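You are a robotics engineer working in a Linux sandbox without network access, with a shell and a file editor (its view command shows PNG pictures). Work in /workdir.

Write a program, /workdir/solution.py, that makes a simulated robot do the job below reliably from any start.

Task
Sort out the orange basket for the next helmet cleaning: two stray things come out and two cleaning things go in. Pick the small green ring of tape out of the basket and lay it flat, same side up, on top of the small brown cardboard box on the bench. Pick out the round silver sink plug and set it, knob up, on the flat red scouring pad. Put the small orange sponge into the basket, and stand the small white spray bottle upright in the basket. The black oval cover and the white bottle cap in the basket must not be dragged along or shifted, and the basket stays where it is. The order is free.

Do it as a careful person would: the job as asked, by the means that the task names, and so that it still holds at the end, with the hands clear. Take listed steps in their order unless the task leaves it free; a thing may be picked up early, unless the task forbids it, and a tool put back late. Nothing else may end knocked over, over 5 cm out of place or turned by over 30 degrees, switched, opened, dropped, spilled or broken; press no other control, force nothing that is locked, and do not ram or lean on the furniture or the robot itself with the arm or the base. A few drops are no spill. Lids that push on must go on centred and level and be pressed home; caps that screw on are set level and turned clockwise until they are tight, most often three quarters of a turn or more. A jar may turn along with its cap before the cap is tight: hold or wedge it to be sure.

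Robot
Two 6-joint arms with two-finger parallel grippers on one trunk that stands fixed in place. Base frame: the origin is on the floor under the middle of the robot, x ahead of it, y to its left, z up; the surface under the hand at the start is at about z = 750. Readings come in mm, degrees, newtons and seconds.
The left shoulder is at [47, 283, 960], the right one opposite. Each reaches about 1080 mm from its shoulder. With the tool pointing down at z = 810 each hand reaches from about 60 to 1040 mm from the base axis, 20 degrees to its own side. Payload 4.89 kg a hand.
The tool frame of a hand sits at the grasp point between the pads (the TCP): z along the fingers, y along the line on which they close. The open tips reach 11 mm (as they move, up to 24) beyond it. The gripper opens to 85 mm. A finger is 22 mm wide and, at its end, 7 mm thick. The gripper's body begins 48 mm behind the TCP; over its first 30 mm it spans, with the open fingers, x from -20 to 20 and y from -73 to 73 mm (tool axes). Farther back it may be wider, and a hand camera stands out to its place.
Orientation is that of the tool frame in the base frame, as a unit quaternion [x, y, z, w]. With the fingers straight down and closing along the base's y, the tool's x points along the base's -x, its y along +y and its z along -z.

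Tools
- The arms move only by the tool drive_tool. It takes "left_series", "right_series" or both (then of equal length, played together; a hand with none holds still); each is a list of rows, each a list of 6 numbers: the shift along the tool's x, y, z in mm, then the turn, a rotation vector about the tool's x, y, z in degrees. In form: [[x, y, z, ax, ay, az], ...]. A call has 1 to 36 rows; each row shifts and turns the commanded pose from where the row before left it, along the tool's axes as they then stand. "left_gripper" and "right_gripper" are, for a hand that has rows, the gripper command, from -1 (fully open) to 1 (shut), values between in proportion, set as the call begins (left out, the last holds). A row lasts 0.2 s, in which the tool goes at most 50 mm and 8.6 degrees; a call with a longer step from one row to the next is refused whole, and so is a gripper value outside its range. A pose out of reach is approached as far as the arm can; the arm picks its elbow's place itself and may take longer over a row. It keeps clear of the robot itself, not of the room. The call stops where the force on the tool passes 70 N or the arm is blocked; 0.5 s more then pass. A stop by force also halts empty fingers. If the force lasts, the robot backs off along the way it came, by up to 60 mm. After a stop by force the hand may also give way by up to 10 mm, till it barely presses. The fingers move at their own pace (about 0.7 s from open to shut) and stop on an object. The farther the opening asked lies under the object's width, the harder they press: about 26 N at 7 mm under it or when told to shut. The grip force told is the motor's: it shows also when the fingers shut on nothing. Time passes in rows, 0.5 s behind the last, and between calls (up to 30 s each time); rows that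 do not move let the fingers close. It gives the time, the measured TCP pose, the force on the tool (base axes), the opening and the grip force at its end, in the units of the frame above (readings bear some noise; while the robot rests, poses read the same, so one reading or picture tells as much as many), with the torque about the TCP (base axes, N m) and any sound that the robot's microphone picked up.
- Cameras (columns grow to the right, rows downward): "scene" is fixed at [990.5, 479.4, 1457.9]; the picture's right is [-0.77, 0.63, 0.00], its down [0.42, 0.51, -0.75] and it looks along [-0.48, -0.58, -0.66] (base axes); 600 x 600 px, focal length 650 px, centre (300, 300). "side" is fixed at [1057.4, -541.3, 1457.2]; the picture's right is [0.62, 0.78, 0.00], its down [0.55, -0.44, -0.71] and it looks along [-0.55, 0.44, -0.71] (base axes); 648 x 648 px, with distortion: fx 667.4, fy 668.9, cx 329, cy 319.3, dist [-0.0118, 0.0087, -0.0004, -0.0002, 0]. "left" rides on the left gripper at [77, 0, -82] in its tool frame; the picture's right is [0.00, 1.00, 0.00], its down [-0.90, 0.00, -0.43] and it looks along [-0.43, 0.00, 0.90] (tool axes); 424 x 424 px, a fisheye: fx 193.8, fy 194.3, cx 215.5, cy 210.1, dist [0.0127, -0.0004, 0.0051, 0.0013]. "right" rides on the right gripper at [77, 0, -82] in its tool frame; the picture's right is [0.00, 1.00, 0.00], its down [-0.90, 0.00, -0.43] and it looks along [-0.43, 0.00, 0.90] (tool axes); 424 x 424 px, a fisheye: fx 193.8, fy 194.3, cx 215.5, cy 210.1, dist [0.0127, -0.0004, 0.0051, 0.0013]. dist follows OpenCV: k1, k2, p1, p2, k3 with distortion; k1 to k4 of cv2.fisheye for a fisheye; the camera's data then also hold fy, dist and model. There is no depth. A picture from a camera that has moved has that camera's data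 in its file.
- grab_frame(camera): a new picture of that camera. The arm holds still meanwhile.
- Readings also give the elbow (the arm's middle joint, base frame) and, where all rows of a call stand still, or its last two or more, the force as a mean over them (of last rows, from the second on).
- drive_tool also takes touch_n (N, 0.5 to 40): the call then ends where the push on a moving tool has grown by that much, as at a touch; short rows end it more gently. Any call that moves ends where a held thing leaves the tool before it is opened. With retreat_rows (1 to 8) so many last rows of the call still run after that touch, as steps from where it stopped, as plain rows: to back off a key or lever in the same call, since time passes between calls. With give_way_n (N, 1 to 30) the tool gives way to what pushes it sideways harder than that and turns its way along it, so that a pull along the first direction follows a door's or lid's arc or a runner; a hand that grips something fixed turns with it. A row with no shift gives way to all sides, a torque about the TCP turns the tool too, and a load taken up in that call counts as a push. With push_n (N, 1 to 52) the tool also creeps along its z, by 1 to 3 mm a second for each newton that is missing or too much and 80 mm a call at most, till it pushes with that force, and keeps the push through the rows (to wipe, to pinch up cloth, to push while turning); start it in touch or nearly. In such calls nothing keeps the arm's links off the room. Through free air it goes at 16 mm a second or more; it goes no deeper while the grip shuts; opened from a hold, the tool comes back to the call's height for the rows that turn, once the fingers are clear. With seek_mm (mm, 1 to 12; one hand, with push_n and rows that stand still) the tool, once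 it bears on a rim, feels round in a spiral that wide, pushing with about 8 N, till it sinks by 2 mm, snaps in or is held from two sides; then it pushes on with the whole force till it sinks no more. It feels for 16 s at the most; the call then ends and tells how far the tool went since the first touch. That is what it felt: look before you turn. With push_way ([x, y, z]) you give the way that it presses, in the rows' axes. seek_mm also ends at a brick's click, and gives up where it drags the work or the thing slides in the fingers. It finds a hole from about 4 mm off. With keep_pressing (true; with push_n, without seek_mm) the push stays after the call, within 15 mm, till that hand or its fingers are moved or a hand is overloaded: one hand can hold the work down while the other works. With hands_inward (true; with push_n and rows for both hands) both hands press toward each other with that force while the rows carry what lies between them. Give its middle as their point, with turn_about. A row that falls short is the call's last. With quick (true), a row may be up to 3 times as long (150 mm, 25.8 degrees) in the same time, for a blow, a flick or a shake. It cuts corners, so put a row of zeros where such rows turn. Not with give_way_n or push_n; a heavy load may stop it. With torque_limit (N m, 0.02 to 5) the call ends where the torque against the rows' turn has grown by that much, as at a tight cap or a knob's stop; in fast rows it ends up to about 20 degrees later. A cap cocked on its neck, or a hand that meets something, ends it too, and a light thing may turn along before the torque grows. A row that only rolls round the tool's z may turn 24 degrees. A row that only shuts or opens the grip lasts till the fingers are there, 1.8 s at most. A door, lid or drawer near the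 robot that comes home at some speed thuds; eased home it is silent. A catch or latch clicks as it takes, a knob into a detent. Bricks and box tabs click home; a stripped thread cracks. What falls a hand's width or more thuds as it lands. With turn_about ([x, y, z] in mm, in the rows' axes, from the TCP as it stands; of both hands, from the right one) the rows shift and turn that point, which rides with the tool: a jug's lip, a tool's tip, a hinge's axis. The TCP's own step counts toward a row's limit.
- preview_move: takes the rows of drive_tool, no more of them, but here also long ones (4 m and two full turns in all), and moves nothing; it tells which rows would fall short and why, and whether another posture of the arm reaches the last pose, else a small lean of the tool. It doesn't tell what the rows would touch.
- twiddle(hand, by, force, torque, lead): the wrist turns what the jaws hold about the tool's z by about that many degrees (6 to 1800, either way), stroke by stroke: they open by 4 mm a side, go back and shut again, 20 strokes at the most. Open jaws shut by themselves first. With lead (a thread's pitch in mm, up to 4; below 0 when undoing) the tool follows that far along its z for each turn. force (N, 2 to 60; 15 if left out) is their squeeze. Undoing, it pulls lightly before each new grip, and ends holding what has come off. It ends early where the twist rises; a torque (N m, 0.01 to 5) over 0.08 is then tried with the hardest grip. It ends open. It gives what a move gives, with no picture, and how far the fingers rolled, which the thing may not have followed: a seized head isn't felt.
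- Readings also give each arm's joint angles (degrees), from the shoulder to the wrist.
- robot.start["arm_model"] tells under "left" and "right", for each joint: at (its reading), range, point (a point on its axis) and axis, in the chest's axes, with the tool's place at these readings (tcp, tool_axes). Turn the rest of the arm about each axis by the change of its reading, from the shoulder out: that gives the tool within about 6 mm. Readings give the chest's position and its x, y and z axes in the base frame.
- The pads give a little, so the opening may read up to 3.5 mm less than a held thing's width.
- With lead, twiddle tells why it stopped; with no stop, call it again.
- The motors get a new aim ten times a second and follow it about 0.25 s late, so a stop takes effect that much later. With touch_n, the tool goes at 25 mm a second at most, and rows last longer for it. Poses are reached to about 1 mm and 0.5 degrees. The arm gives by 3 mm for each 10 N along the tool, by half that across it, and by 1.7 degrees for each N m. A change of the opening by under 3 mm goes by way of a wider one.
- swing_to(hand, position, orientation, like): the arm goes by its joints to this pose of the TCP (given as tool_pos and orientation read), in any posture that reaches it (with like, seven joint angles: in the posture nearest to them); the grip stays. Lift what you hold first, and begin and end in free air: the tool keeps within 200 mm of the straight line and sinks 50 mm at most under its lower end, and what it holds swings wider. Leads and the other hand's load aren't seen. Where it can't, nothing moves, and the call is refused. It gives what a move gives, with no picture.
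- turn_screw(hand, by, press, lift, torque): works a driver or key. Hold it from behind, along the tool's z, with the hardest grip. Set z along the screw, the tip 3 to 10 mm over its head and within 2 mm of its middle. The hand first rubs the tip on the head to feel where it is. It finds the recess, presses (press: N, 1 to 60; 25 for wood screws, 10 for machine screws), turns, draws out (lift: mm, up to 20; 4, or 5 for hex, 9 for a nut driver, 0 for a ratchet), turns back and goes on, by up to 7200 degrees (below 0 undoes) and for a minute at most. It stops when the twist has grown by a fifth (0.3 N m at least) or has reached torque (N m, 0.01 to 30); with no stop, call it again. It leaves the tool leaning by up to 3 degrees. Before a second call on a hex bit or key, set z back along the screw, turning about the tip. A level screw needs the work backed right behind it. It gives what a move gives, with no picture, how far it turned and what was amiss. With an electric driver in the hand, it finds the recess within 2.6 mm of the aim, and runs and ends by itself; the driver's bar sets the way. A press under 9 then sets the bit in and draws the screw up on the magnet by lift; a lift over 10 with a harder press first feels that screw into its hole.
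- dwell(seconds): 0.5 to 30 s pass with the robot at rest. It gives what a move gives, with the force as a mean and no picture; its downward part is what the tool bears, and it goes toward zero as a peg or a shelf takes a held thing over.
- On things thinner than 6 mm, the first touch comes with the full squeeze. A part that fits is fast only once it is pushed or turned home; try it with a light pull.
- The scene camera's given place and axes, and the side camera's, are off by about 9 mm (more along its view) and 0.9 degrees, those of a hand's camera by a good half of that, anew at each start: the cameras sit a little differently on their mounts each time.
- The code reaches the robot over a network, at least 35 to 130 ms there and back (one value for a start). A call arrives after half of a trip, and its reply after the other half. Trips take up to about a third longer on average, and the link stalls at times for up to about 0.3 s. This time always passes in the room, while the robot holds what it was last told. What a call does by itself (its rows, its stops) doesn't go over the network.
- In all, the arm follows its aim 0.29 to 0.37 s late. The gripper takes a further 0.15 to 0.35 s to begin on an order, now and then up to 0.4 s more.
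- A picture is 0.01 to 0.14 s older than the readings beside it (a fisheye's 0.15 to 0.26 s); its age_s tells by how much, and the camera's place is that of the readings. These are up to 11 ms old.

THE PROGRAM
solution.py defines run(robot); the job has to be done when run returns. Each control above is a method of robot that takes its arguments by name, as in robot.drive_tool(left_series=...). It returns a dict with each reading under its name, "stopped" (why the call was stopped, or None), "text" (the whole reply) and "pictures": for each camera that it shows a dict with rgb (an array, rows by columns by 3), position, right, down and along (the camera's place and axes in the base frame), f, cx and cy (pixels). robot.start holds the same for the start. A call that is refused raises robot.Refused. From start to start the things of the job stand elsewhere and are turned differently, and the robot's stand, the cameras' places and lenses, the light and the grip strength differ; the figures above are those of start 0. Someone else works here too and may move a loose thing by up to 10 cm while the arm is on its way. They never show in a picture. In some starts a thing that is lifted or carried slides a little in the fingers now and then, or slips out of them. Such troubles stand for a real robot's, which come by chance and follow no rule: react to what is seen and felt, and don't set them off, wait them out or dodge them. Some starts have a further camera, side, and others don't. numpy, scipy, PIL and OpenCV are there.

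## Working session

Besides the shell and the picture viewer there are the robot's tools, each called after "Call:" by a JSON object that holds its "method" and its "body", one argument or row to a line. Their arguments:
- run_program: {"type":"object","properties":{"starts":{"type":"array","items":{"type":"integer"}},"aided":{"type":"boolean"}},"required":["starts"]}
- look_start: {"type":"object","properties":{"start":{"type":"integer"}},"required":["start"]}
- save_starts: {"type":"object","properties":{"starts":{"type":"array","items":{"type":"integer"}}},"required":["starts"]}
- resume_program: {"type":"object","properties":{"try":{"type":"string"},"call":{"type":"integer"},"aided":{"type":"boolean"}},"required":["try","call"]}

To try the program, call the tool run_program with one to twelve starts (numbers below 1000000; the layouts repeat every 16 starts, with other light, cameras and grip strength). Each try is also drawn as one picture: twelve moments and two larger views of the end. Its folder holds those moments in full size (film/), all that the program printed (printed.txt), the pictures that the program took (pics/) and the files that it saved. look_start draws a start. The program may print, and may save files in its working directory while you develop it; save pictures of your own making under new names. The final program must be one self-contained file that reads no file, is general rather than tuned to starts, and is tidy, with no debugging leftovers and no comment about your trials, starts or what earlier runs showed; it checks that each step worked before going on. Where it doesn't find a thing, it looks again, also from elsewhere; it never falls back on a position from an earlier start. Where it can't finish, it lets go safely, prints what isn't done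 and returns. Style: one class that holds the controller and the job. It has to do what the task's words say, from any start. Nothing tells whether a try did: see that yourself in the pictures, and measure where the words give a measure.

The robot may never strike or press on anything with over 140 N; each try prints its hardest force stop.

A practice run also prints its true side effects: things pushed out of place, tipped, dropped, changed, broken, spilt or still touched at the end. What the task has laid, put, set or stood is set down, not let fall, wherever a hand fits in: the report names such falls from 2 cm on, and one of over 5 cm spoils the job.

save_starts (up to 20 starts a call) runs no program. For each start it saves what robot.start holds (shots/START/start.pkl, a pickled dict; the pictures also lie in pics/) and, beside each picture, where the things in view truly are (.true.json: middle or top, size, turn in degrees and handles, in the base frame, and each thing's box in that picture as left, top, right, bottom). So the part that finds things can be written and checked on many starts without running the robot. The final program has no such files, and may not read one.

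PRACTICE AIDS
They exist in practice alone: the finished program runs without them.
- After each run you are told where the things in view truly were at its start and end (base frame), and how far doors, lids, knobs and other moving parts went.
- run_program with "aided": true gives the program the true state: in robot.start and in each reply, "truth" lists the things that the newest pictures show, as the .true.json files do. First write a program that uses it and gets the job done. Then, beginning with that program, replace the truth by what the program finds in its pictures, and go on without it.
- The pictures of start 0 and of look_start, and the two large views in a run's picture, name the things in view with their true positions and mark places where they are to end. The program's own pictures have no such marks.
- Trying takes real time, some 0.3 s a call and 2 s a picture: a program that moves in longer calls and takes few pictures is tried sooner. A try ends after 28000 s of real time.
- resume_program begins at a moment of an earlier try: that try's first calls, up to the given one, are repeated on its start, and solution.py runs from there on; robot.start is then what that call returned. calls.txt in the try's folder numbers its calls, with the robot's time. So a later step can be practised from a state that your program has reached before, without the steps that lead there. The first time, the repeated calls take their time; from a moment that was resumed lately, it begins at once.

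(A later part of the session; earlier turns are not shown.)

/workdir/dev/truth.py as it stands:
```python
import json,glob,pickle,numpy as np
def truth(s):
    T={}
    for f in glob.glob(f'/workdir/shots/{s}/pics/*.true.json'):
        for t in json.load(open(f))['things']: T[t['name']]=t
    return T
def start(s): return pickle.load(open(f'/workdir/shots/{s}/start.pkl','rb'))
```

View /workdir/out/m_scene0.png

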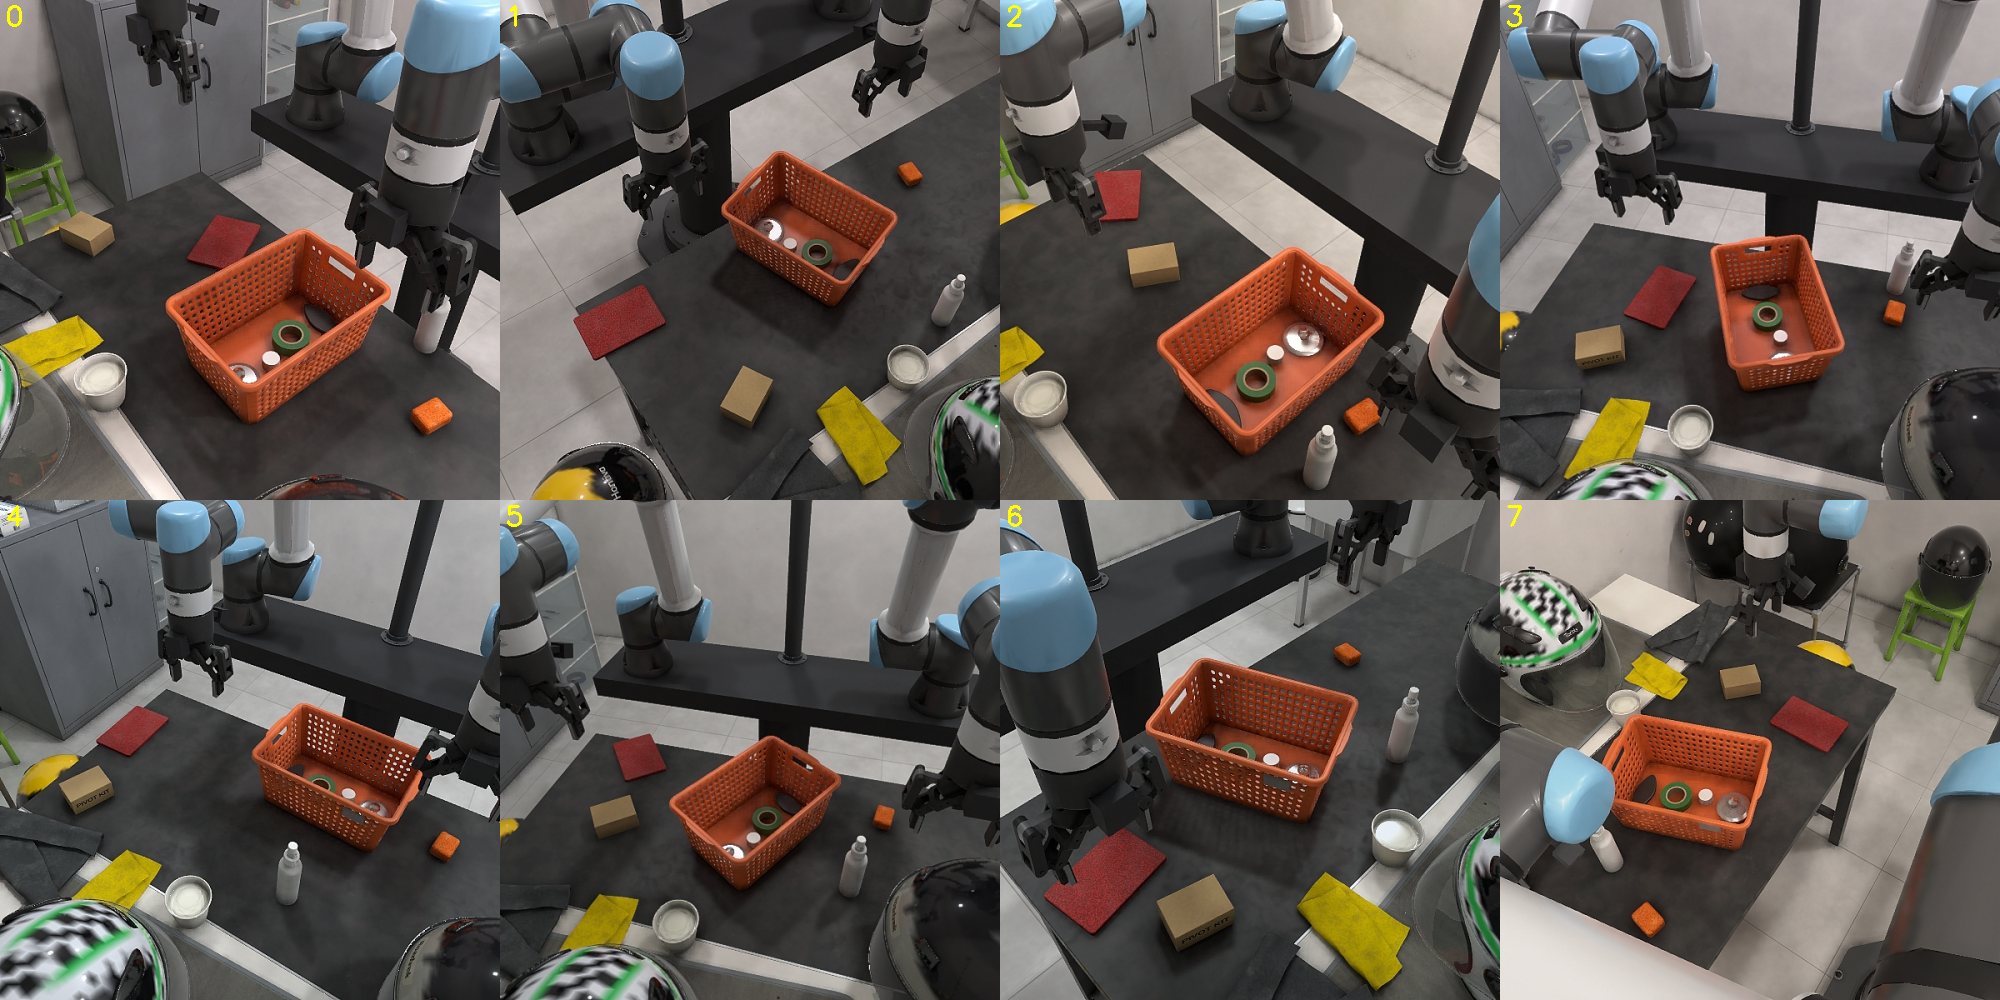

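View /workdir/out/m_scene1.png

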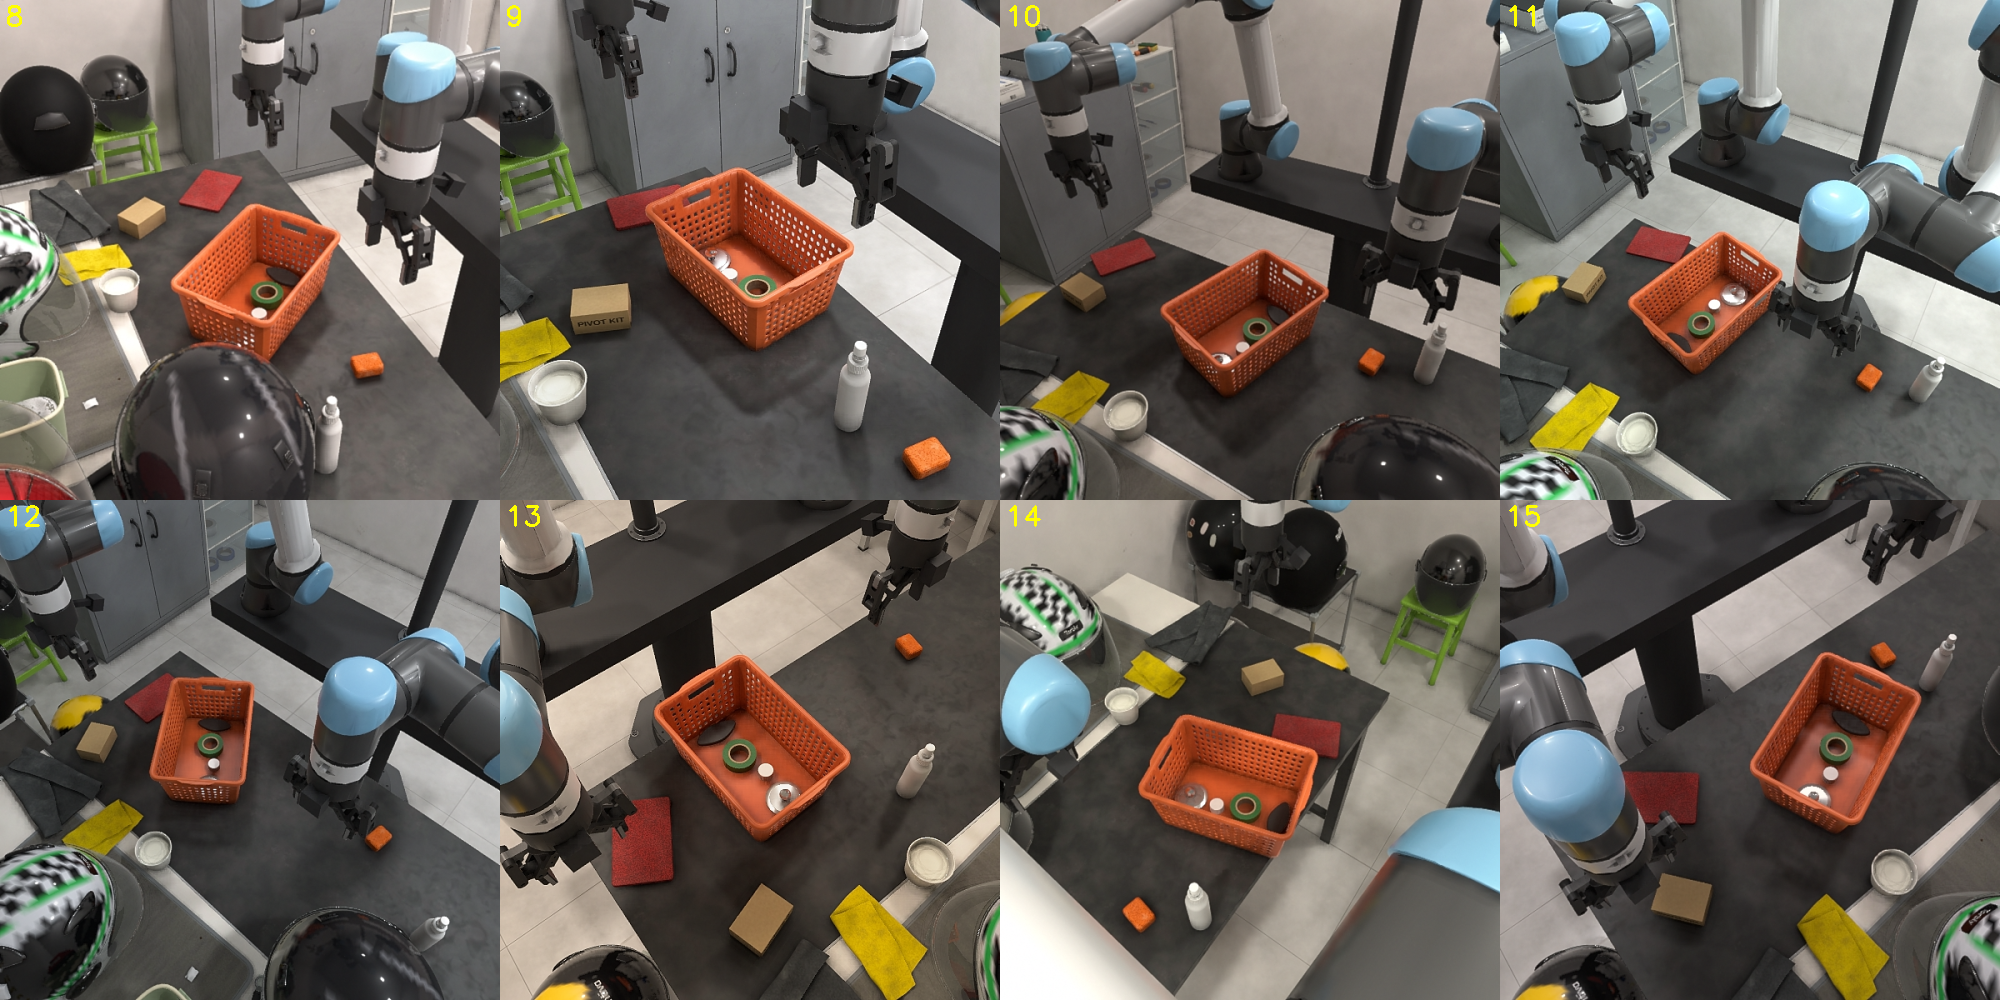

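View /workdir/out/m_left0.png

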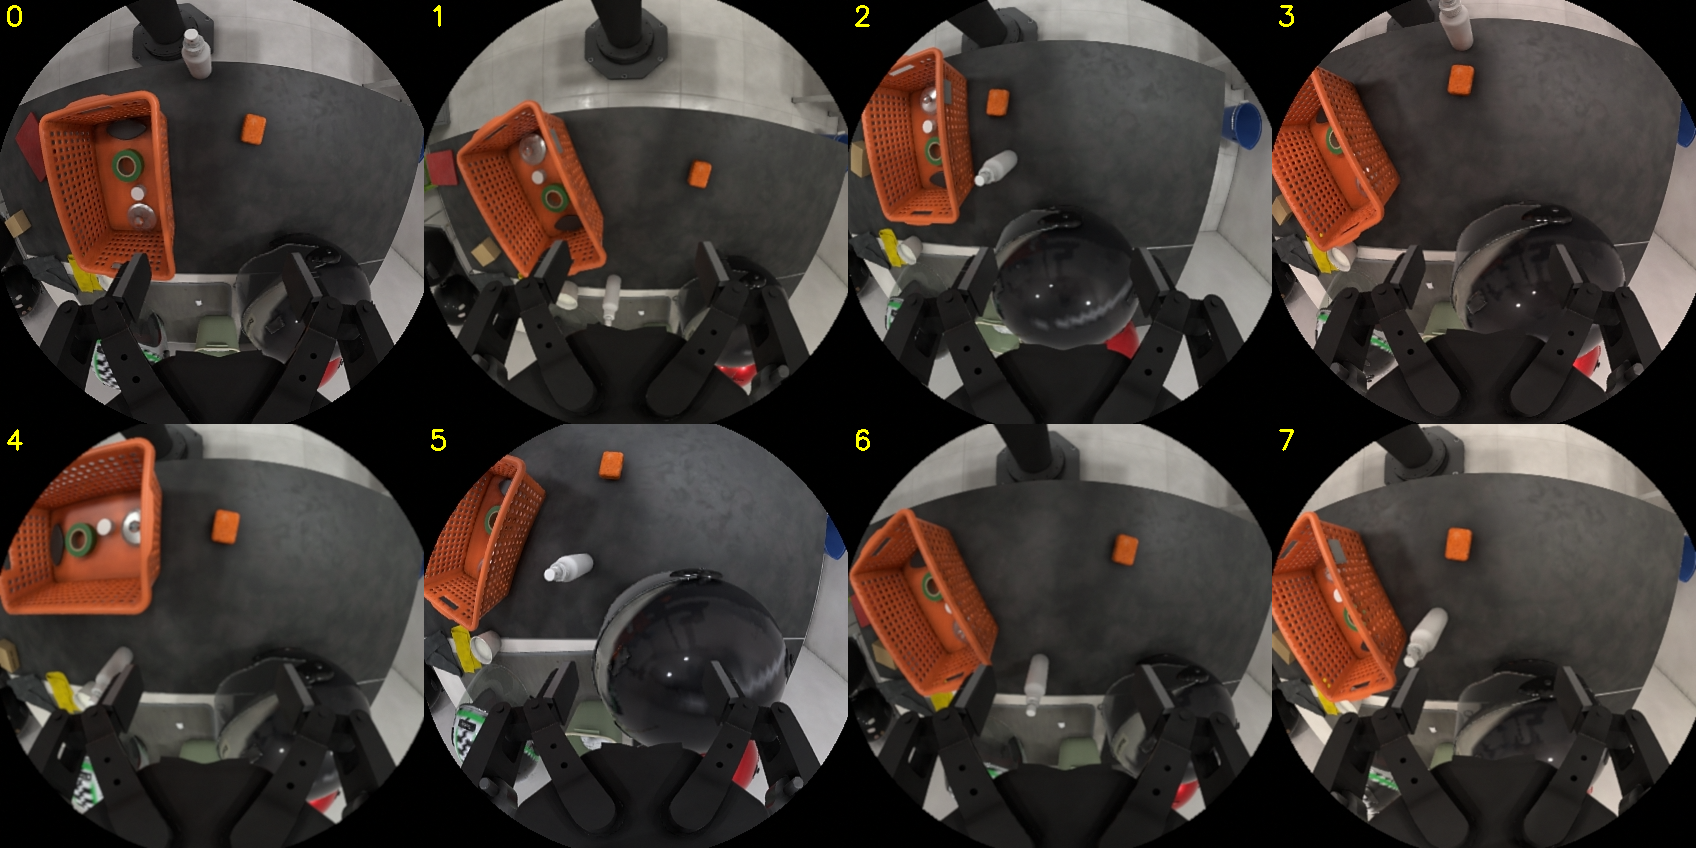

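```bash
cd /workdir/dev; python3 -c "
from truth import *
import cv2
def crop(s,cam,name,pad=10,n=400):
    t=[t for t in json.load(open(f'../shots/{s}/pics/000_{cam}.true.json'))['things'] if t['name']==name][0]
    l,tp,r,b=t['box']; c=((l+r)//2,(tp+b)//2); h=max(r-l,b-tp)//2+pad
    im=cv2.copyMakeBorder(start(s)['pictures'][cam]['rgb'][:,:,::-1].copy(),200,200,200,200,0)
    return cv2.resize(im[c[1]-h+200:c[1]+h+200,c[0]-h+200:c[0]+h+200],(n,n),interpolation=cv2.INTER_CUBIC)
r1=[crop(2,'scene','plug'),crop(13,'scene','plug'),crop(7,'scene','plug'),crop(2,'scene','insulating tape')]
r2=[crop(9,'scene','small white spray bottle'),crop(6,'scene','small white spray bottle'),crop(9,'scene','orange applicator sponge'),crop(9,'scene','pivot kit box')]
r3=[crop(2,'scene','orange basket',n=800),cv2.resize(start(9)['pictures']['scene']['rgb'][0:300,300:600,::-1],(800,800),interpolation=cv2.INTER_CUBIC)]
cv2.imwrite('../out/a.png',np.vstack([np.hstack(r1),np.hstack(r2),np.hstack(r3)]))
"
python3 -c "
from truth import *
for s in range(16):
    T=truth(s); b=T['basket']; c=np.array(b['top'][:2]); a=np.radians(b['yaw']); R=np.array([[np.cos(a),np.sin(a)],[-np.sin(a),np.cos(a)]])
    print(s,[ (n[:6],np.round(R@(np.array(T[n]['centre'][:2])-c)).tolist()) for n in ('insulating tape','plug','spare pivot cover','yellow oil bottle cap','small white spray bottle','orange applicator sponge')])
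"
```

```text
0 [('insula', [-0.0, 30.0]), ('plug', [9.0, -85.0]), ('spare ', [-1.0, 98.0]), ('yellow', [15.0, -26.0]), ('small ', [140.0, 199.0]), ('orange', [231.0, 91.0])]
1 [('insula', [0.0, 29.0]), ('plug', [9.0, -85.0]), ('spare ', [-1.0, 98.0]), ('yellow', [15.0, -26.0]), ('small ', [-31.0, 297.0]), ('orange', [-299.0, 73.0])]
2 [('insula', [0.0, 30.0]), ('plug', [9.0, -85.0]), ('spare ', [0.0, 98.0]), ('yellow', [15.0, -26.0]), ('small ', [-162.0, 64.0]), ('orange', [-149.0, -51.0])]
3 [('insula', [0.0, 30.0]), ('plug', [8.0, -85.0]), ('spare ', [1.0, 98.0]), ('yellow', [15.0, -26.0]), ('small ', [295.0, 59.0]), ('orange', [263.0, -10.0])]
4 [('insula', [0.0, 30.0]), ('plug', [8.0, -85.0]), ('spare ', [-0.0, 98.0]), ('yellow', [15.0, -26.0]), ('small ', [-237.0, -32.0]), ('orange', [7.0, -226.0])]
5 [('insula', [-1.0, 30.0]), ('plug', [9.0, -85.0]), ('spare ', [-0.0, 98.0]), ('yellow', [15.0, -26.0]), ('small ', [213.0, 28.0]), ('orange', [167.0, 211.0])]
6 [('insula', [-0.0, 30.0]), ('plug', [8.0, -85.0]), ('spare ', [0.0, 98.0]), ('yellow', [15.0, -26.0]), ('small ', [124.0, -218.0]), ('orange', [360.0, -64.0])]
7 [('insula', [0.0, 30.0]), ('plug', [8.0, -85.0]), ('spare ', [0.0, 98.0]), ('yellow', [15.0, -26.0]), ('small ', [-156.0, 101.0]), ('orange', [-242.0, -2.0])]
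8 [('insula', [0.0, 30.0]), ('plug', [8.0, -85.0]), ('spare ', [1.0, 98.0]), ('yellow', [14.0, -26.0]), ('small ', [252.0, -241.0]), ('orange', [233.0, -37.0])]
9 [('insula', [-0.0, 30.0]), ('plug', [9.0, -85.0]), ('spare ', [1.0, 98.0]), ('yellow', [15.0, -26.0]), ('small ', [54.0, 285.0]), ('orange', [24.0, 389.0])]
10 [('insula', [0.0, 30.0]), ('plug', [8.0, -85.0]), ('spare ', [0.0, 98.0]), ('yellow', [15.0, -26.0]), ('small ', [301.0, 196.0]), ('orange', [214.0, 143.0])]
11 [('insula', [-0.0, 30.0]), ('plug', [9.0, -85.0]), ('spare ', [-0.0, 98.0]), ('yellow', [16.0, -26.0]), ('small ', [-444.0, -165.0]), ('orange', [-351.0, -122.0])]
12 [('insula', [0.0, 30.0]), ('plug', [8.0, -85.0]), ('spare ', [-0.0, 98.0]), ('yellow', [14.0, -26.0]), ('small ', [455.0, -388.0]), ('orange', [391.0, -184.0])]
13 [('insula', [0.0, 30.0]), ('plug', [8.0, -85.0]), ('spare ', [0.0, 98.0]), ('yellow', [15.0, -26.0]), ('small ', [190.0, -210.0]), ('orange', [436.0, 7.0])]
14 [('insula', [-0.0, 30.0]), ('plug', [9.0, -85.0]), ('spare ', [-1.0, 98.0]), ('yellow', [15.0, -26.0]), ('small ', [230.0, 32.0]), ('orange', [262.0, -70.0])]
15 [('insula', [0.0, 30.0]), ('plug', [9.0, -85.0]), ('spare ', [-0.0, 98.0]), ('yellow', [15.0, -27.0]), ('small ', [97.0, 270.0]), ('orange', [-12.0, 283.0])]
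```

View /workdir/out/a.png

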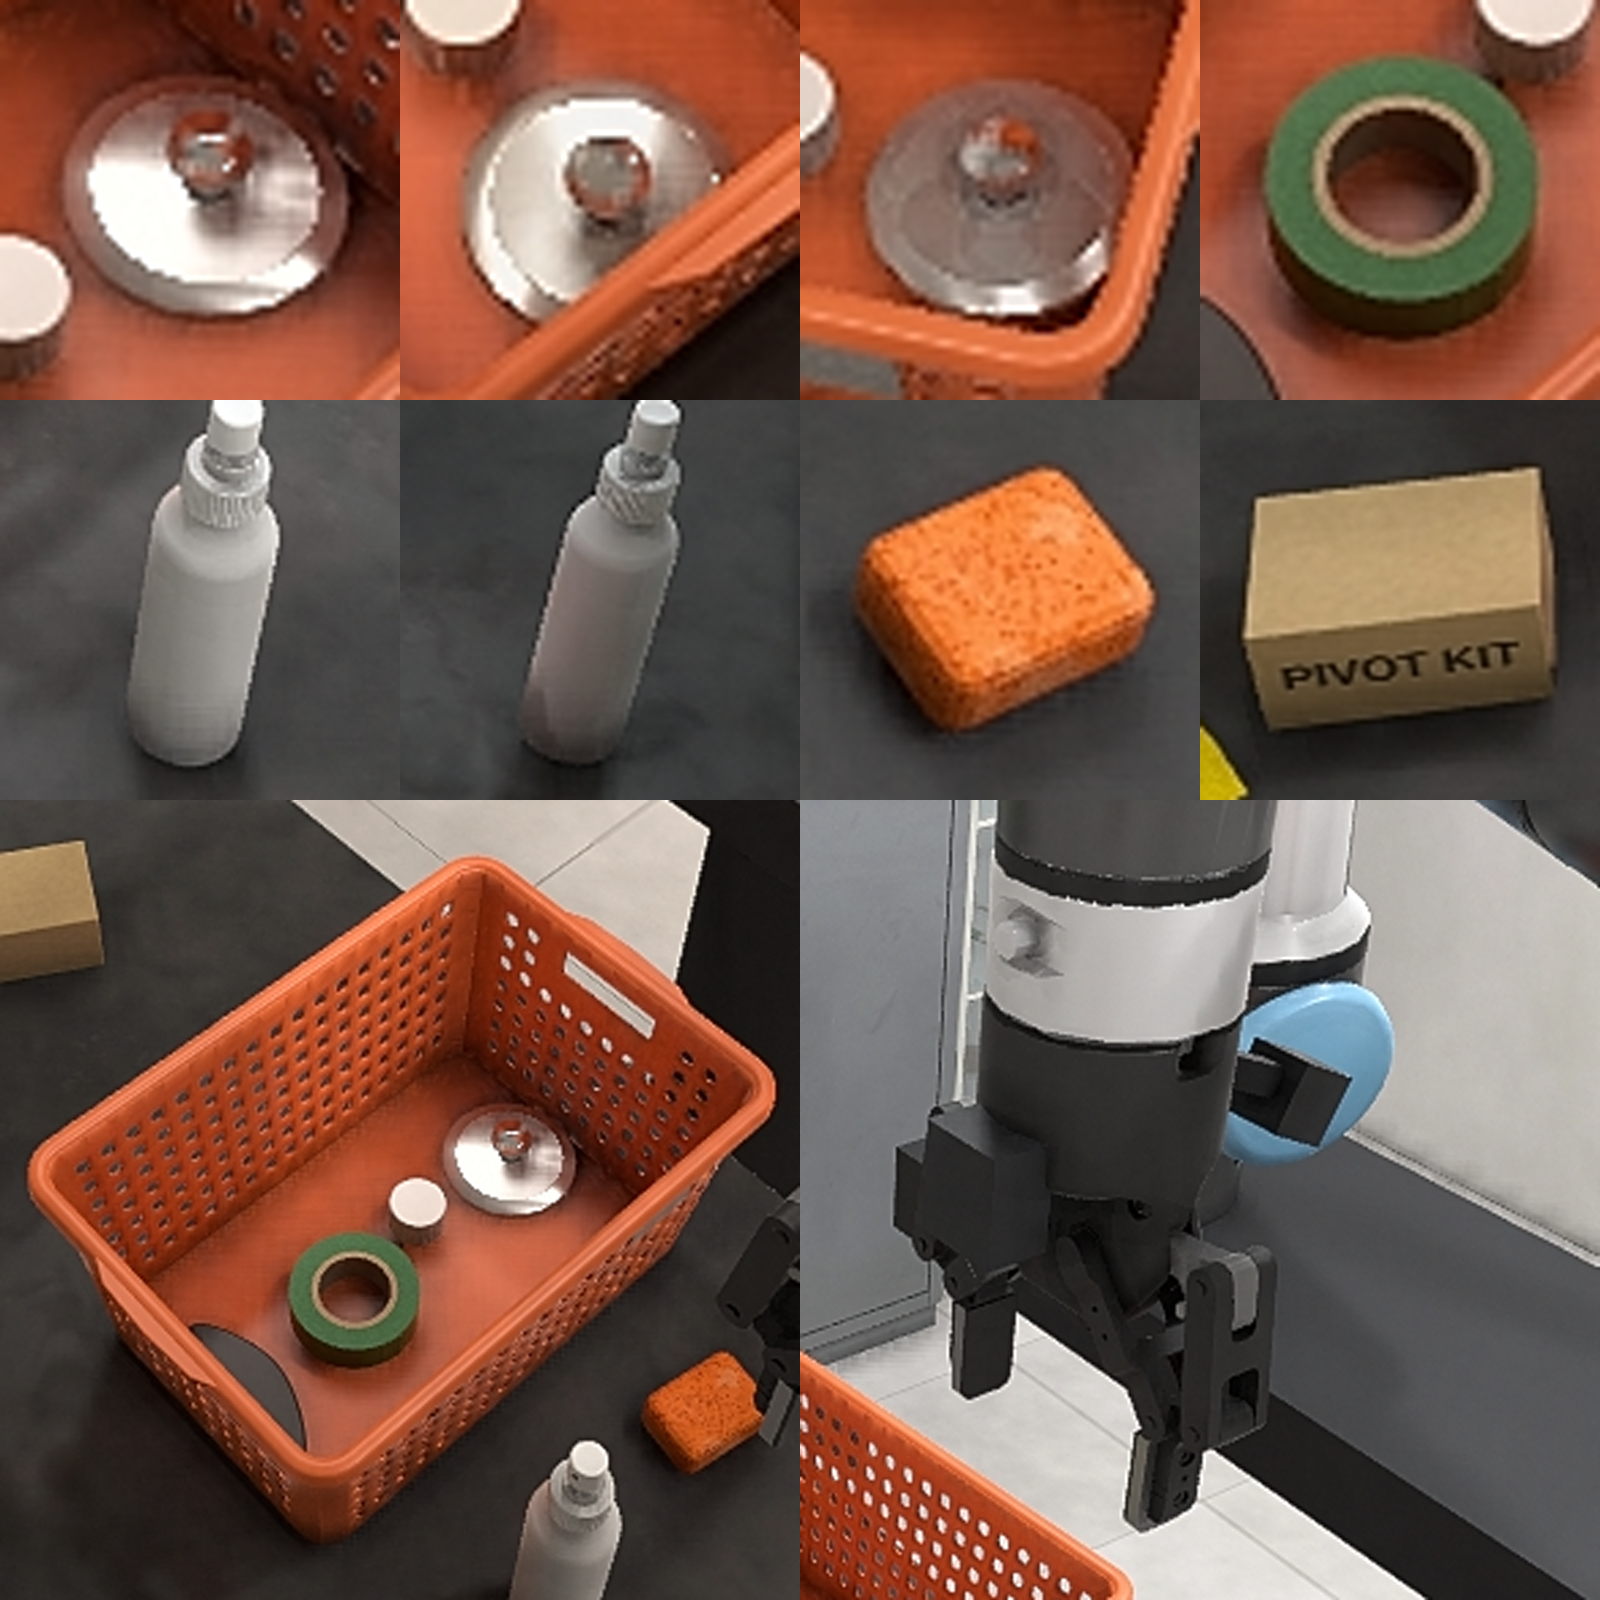

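```bash
cd /workdir; cat > dev/base.py <<'E'
import pickle
import numpy as np
from scipy.spatial.transform import Rotation as Rot

def pose(r, h):
    return np.array(r[h+'_tool_pos'], float), Rot.from_quat(r[h+'_orientation']).as_matrix()

def rows_to(p, R, p1, R1, step=45., turn=8.):
    rv = Rot.from_matrix(R.T @ R1).as_rotvec()
    n = int(max(1, np.ceil(np.linalg.norm(p1-p)/step), np.ceil(np.degrees(np.linalg.norm(rv))/turn)))
    rows = []
    for i in range(n):
        Ri = R @ Rot.from_rotvec(rv*i/n).as_matrix()
        rows.append([*map(float, Ri.T @ (p1-p)/n), *map(float, np.degrees(rv)/n)])
    return rows

def down(yaw=0., lean=0.):
    return Rot.from_euler('z', yaw, degrees=True).as_matrix() @ np.diag([-1., 1, -1]) @ Rot.from_euler('y', lean, degrees=True).as_matrix()

class B:
    def __init__(s, robot):
        s.robot = robot; s.r = robot.start; s.log = []
    def go(s, h, p1, R1=None, grip=None, **k):
        p, R = pose(s.r, h)
        R1 = R if R1 is None else R1
        rows = rows_to(p, R, np.array(p1, float), R1, k.pop('step', 45.)) + [[0.]*6]
        for i in range(0, len(rows), 36):
            a = {h+'_series': rows[i:i+36]}
            if grip is not None: a[h+'_gripper'] = grip
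            s.r = s.robot.drive_tool(**a, **k)
        p, R = pose(s.r, h)
        print(h, 'go', np.round(p1), 'err', np.round(p-p1, 1), np.round(np.degrees(Rot.from_matrix(R1.T@R).as_rotvec()), 2), s.r['stopped'], list(s.r['pictures']), 't', s.r['clock'], 'gap', s.r[h+'_finger_gap'], s.r[h+'_grip_force'], 'F', s.r[h+'_contact_force'], 'q', s.r[h+'_joint angles'])
        return s.r
    def shot(s, cam, tag=''):
        r = s.robot.grab_frame(camera=cam)
        s.log.append((tag, cam, r, s.r))
        return r
    def save(s):
        pickle.dump(s.log, open('log.pkl', 'wb'))
E
cat dev/base.py > solution.py; cat >> solution.py <<'E'
def run(robot):
    b = B(robot)
    c = robot.start['pictures']['scene']
    r = b.go('left', [560, 150, 1150])
    print(r['text'])
    print(b.shot('scene')['text'])
    al = np.array(c['along']); z = np.array(c['down']); P = np.array(c['position']) + al*420 + z*80
    y = np.array(c['right']); x = np.cross(y, z)
    R0 = np.c_[x, y, z]
    print(P, R0)
    p, R = pose(b.r, 'left')
    print(robot.preview_move(left_series=rows_to(p, R, P, R0))['text'])
    for yaw in (0, 90, -90, 45):
        Rk = R0 @ Rot.from_euler('z', yaw, degrees=True).as_matrix()
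        b.go('left', P, Rk, grip=-1)
        b.shot('scene', f'{yaw}')
        if yaw == 0:
            for g in (-0.6, -0.2, 0.2, 0.6, 1):
                b.go('left', P, Rk, grip=g)
                b.r = robot.dwell(seconds=1.0)
                print(g, b.r['left_finger_gap'])
                b.shot('scene', f'{yaw} {g}')
                b.shot('left', f'{yaw} {g}')
    b.save()
E
```

```text
(no output)
```

Call:
{"method": "run_program", "body": {
  "starts": [9],
  "aided": true
}}

```text
start 9: the program ran to its end; ended at 37 s after 31 calls; force stops 0; side effects: none; picture: runs/002_start9/film.png
truly, at the start (base frame, mm): insulating tape middle [527.0, -110.0, 763.0], turned -85.0 degrees; pivot kit box middle [753.0, -207.0, 770.0], turned -114.0 degrees; plug middle [546.0, -224.0, 767.0], turned -85.0 degrees; scouring pad middle [562.0, -429.0, 755.0], turned 168.0 degrees; orange applicator sponge middle [520.0, 250.0, 762.0]; basket top [530.0, -140.0, 754.0], turned 5.0 degrees; small white spray bottle middle [559.0, 149.0, 816.0], turned 52.0 degrees; spare pivot cover middle [522.0, -42.0, 758.0], turned 6.0 degrees; yellow oil bottle cap middle [547.0, -165.0, 763.0], turned -85.0 degrees; spray button middle [559.0, 149.0, 894.0], slid to -0.0 (shut 0.0, open 5.0); orange basket middle [530.0, -140.0, 815.0], turned 5.0 degrees; grey helmet visor middle [838.0, 293.0, 860.0], turned to -0.0 degrees (shut 0.0, open 75.0); grey buffing cloth middle [917.0, -404.0, 759.0], its own corners [[870.0, -288.0, 758.0], [948.0, -506.0, 767.0], [880.0, -482.0, 761.0], [961.0, -271.0, 774.0]], 50% lying open
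truly, at the end (base frame, mm): insulating tape middle [527.0, -110.0, 763.0], turned -85.0 degrees; pivot kit box middle [753.0, -207.0, 770.0], turned -114.0 degrees; plug middle [546.0, -224.0, 767.0], turned -85.0 degrees; scouring pad middle [562.0, -429.0, 755.0], turned 168.0 degrees; orange applicator sponge middle [520.0, 250.0, 762.0]; basket top [530.0, -140.0, 754.0], turned 5.0 degrees; small white spray bottle middle [559.0, 149.0, 816.0], turned 52.0 degrees; spare pivot cover middle [522.0, -42.0, 758.0], turned 6.0 degrees; yellow oil bottle cap middle [547.0, -165.0, 763.0], turned -85.0 degrees; grey helmet visor middle [838.0, 293.0, 860.0], turned to -0.0 degrees (shut 0.0, open 75.0); grey helmet middle [838.0, 379.0, 879.0], turned 0.0 degrees; spray button middle [559.0, 149.0, 894.0], slid to -0.0 (shut 0.0, open 5.0); chin strap ring middle [901.0, 245.0, 755.0], turned -90.0 degrees; orange basket middle [530.0, -140.0, 815.0], turned 5.0 degrees; tissue scrap middle [974.0, 139.0, 754.0], its own corners [[962.0, 146.0, 752.0], [964.0, 129.0, 752.0], [986.0, 133.0, 753.0], [983.0, 148.0, 752.0]], 100% lying open; red helmet visor middle [1128.0, 349.0, 935.0], turned to 39.6 degrees (shut 0.0, open 75.0)
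truly, parts that move: spray button slides from 0 (shut) to 5 (open) mm: -0 at the start, -0 to -0 on the way, -0 at the end; grey helmet visor turns from 0 (shut) to 75 (open) degrees: -0 at the start, -0 to -0 on the way, -0 at the end; grey helmet right vent slider slides from 0 (shut) to 9 (open) mm: -0 at the start, -0 to -0 on the way, -0 at the end; red helmet visor turns from 0 (shut) to 75 (open) degrees: 39.6 at the start, 39.6 to 39.6 on the way, 39.6 at the end
gap 85.2 0.0 F [-0.3, 0.1, 0.5] q [14.7, 7.9, 0.0, 80.6, 88.6, 89.9, 14.7]
clock: 1.6
left_tool_pos: [558.5, 150.0, 1148.5]
left_orientation: [0.0, 1.0, 0.0, 0.0]
left_contact_force: [-0.3, 0.1, 0.5]
left_moment: [0.0, 0.04, 0.03]
left_finger_gap: 85.2
left_grip_force: 0.0
left_joint angles: [14.7, 7.9, 0.0, 80.6, 88.6, 89.9, 14.7]
left_elbow: [116.8, 398.3, 1380.2]
right_tool_pos: [583.2, -437.5, 1013.2]
right_orientation: [0.0, 1.0, 0.0, 0.0]
right_contact_force: [0.3, -0.3, 0.1]
right_moment: [0.01, 0.0, -0.03]
right_finger_gap: 85.3
right_grip_force: 0.0
right_joint angles: [-16.8, 4.8, 0.0, 104.3, 109.1, 90.0, -16.8]
right_elbow: [93.9, -426.1, 1384.0]
left joints allow a turn about the tool's z of: [190.0, -160.0]
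chest position: [-0.0, 0.1, 960.0]
chest axes: [[1.0, 0.0, 0.0], [0.0, 1.0, 0.0], [0.0, 0.0, 1.0]]
taken
[ 779.914  225.574 1090.426] [[-0.42489846 -0.828       0.3659    ]
 [-0.6274584   0.5607      0.5403    ]
 [-0.65252853  0.         -0.7578    ]]
every row is in reach
left go [ 780.  226. 1090.] err [ 0.8 -0.2  0.5] [-0.12  0.28  0.02] None [] t 4.7 gap 85.2 0.1 F [-0.8, -0.1, 0.2] q [16.3, 30.7, 0.0, 70.3, 115.6, 128.2, 67.2]
left go [ 780.  226. 1090.] err [ 0.7 -0.3  0.6] [-0.09 -0.26  0.06] None [] t 6.1 gap 68.5 0.1 F [0.5, 0.4, 0.0] q [16.5, 30.8, 0.0, 70.6, 116.1, 128.7, 67.1]
-0.6 68.5
left go [ 780.  226. 1090.] err [ 0.1 -0.1 -0.4] [-0.09 -0.26  0.06] None [] t 9.9 gap 51.4 0.1 F [-0.6, -0.3, -0.1] q [16.4, 30.6, 0.0, 70.9, 116.3, 128.7, 67.1]
-0.2 51.4
left go [ 780.  226. 1090.] err [0.1 0.  0.7] [ 0.31  0.27 -0.3 ] None [] t 13.8 gap 34.6 0.1 F [-1.0, -0.8, 0.7] q [16.3, 30.4, 0.0, 71.0, 116.5, 128.1, 67.1]
0.2 34.6
left go [ 780.  226. 1090.] err [ 0.1  0.  -0.4] [-0.08  0.26  0.12] None [] t 17.0 gap 17.1 0.0 F [0.8, -0.2, -0.1] q [16.3, 30.6, 0.0, 70.7, 115.9, 128.2, 67.1]
0.6 17.1
left go [ 780.  226. 1090.] err [0.1 0.  0.8] [-0.09 -0.26  0.06] None [] t 20.8 gap 0.2 16.4 F [-0.4, 0.7, 0.5] q [16.4, 30.6, 0.0, 70.8, 116.2, 128.7, 67.1]
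1 0.2
left go [ 780.  226. 1090.] err [-0.   0.1  0.1] [ 0.02 -0.14 -0.3 ] None [] t 26.2 gap 85.0 0.1 F [0.8, 0.1, -0.5] q [16.4, 30.5, 0.0, 71.0, 116.5, 128.4, -22.8]
left go [ 780.  226. 1090.] err [-0.   0.  -0.1] [0.43 0.1  0.29] None [] t 31.9 gap 85.0 0.1 F [0.8, -0.7, -0.3] q [16.5, 30.6, 0.0, 71.0, 116.5, 128.7, 156.7]
left go [ 780.  226. 1090.] err [-0.4  0.4  0.4] [0.15 0.2  0.02] None [] t 36.5 gap 85.0 0.1 F [-0.5, -0.7, -1.4] q [16.3, 30.5, 0.0, 70.8, 116.0, 128.1, 22.0]
```

```bash
cd /workdir; ls runs/002_start9 runs/002_start9/pics; head -5 runs/002_start9/calls.txt; cat > dev/g.py <<'E'
import pickle,cv2,numpy as np,sys
from base import *
L=pickle.load(open('/workdir/runs/002_start9/log.pkl','rb'))
print(L[1][2].keys())
def rect(e,sc=2.5,depth=0):
    tag,cam,r,st=e; c=r['pictures'][cam]; p,R=pose(st,'left')
    # plane through TCP spanned by picture-right-ish axis and tool z
    z=R[:,2]; u=np.array(c['right']); u=u-z*(u@z); u/=np.linalg.norm(u)
    U,Z=np.meshgrid(np.arange(-120,120,1/sc),np.arange(-230,40,1/sc))
    P=p+U[...,None]*u+Z[...,None]*z-c['position']
    d=P@c['along']; mx=c['cx']+c['f']*(P@c['right'])/d; my=c['cy']+c['f']*(P@c['down'])/d
    im=cv2.remap(c['rgb'][:,:,::-1],mx.astype('f4'),my.astype('f4'),cv2.INTER_CUBIC)
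    im=(255*(im/255.)**0.6).astype('u1').copy()
    for a in range(-120,120,20):
        x=int((a+120)*sc); cv2.line(im,(x,0),(x,im.shape[0]),(0,200,0) if a else (0,0,255),1); cv2.putText(im,str(a),(x+2,12),0,.4,(255,0,0),1)
    for a in range(-220,40,20):
        y=int((a+230)*sc); cv2.line(im,(0,y),(im.shape[1],y),(0,200,0) if a else (0,0,255),1); cv2.putText(im,str(a),(2,y-2),0,.4,(255,0,0),1)
    cv2.putText(im,tag+' u='+str(np.round(R.T@u,1)),(200,im.shape[0]-10),0,.6,(0,0,255),2)
    return im
S=[e for e in L[1:] if e[1]=='scene']
print([e[0] for e in S])
ims=[rect(S[i]) for i in (0,2,5,6,7,8)]
cv2.imwrite('/workdir/out/a.png',np.vstack([np.hstack(ims[:3]),np.hstack(ims[3:])]))
E
cd dev; python3 g.py
```

```text
runs/002_start9:
calls.txt
film
film.png
log.pkl
pics
printed.txt
solution.py

runs/002_start9/pics:
000_left.json
000_left.png
000_right.json
000_right.png
000_scene.json
000_scene.png
000_side.json
000_side.png
002_scene.json
002_scene.png
005_scene.json
005_scene.png
008_scene.json
008_scene.png
009_left.json
009_left.png
012_scene.json
012_scene.png
013_left.json
013_left.png
016_scene.json
016_scene.png
017_left.json
017_left.png
020_scene.json
020_scene.png
021_left.json
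021_left.png
024_scene.json
024_scene.png
025_left.json
025_left.png
027_scene.json
027_scene.png
030_scene.json
030_scene.png
032_scene.json
032_scene.png
1 1.6 s drive_tool
2 1.7 s grab_frame
3 1.9 s preview_move
4 4.7 s drive_tool
5 4.8 s grab_frame
dict_keys(['stopped', 'text', 'taken', 'truth', 'pictures'])
['0', '0 -0.6', '0 -0.2', '0 0.2', '0 0.6', '0 1', '90', '-90', '45']
```

View /workdir/out/a.png

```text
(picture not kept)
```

```bash
cd /workdir
cat dev/base.py > solution.py; cat >> solution.py <<'E'
def run(robot):
    b = B(robot)
    T = {t['name']: t for t in robot.start['truth']['things']} if isinstance(robot.start['truth'], dict) else {t['name']: t for t in robot.start['truth']}
    def over(h, xy, z, yaw, lean=0, tag='', cur=[0]):
        R = down(yaw, lean)
        p = np.array([xy[0], xy[1], z]) - R @ [77, 0, -82]
        p0, R0 = pose(b.r, h)
        y0 = np.degrees(np.arctan2(-R0[0, 1], R0[1, 1]))
        if abs(y0-yaw) > 150: b.go(h, (p+p0)/2, down((yaw+y0)/2))
        b.go(h, p, R)
        b.r = robot.dwell(seconds=0.5)
        r = b.shot(h, tag)
        for t in r['truth']: T[t['name']] = t
    for h in ('left', 'right'):
        p, R = pose(b.r, h); b.go(h, [p[0], p[1], 1130])
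    over('left', (600, 280), 1212, 0, tag='survey')
    over('right', (600, -330), 1212, 0, tag='survey')
    b.go('left', [400, 480, 1130]); b.go('right', [400, -480, 1130])
    b.shot('scene', 'survey')
    if 'side' in robot.start['pictures']: b.shot('side', 'survey')
    c = np.array(T['basket']['top'][:2])
    for h, az, others in (('right', 15, ('pivot kit box', 'scouring pad')), ('left', -15, ('small white spray bottle', 'orange applicator sponge'))):
        over(h, c, 1100, az-120, tag='cal')
        over(h, c, 1130, az, tag='cal')
        over(h, c, 1100, az+120, tag='cal')
        over(h, c, 1040, az+40, tag='cal')
        for n in others:
            xy = np.array(T[n]['centre'][:2])
            over(h, xy, 1130, 0, tag='over '+n)
            if h == 'left':
                over(h, xy-[170, 0], 1090, 0, tag='near '+n)
            else:
                over(h, xy, 1000, 0, tag='near '+n)
        p, R = pose(b.r, h); b.go(h, [p[0], p[1], 1130])
        b.go(h, [400, 480 if h == 'left' else -480, 1130], down(0))
    b.save()
E
```

```text
(no output)
```

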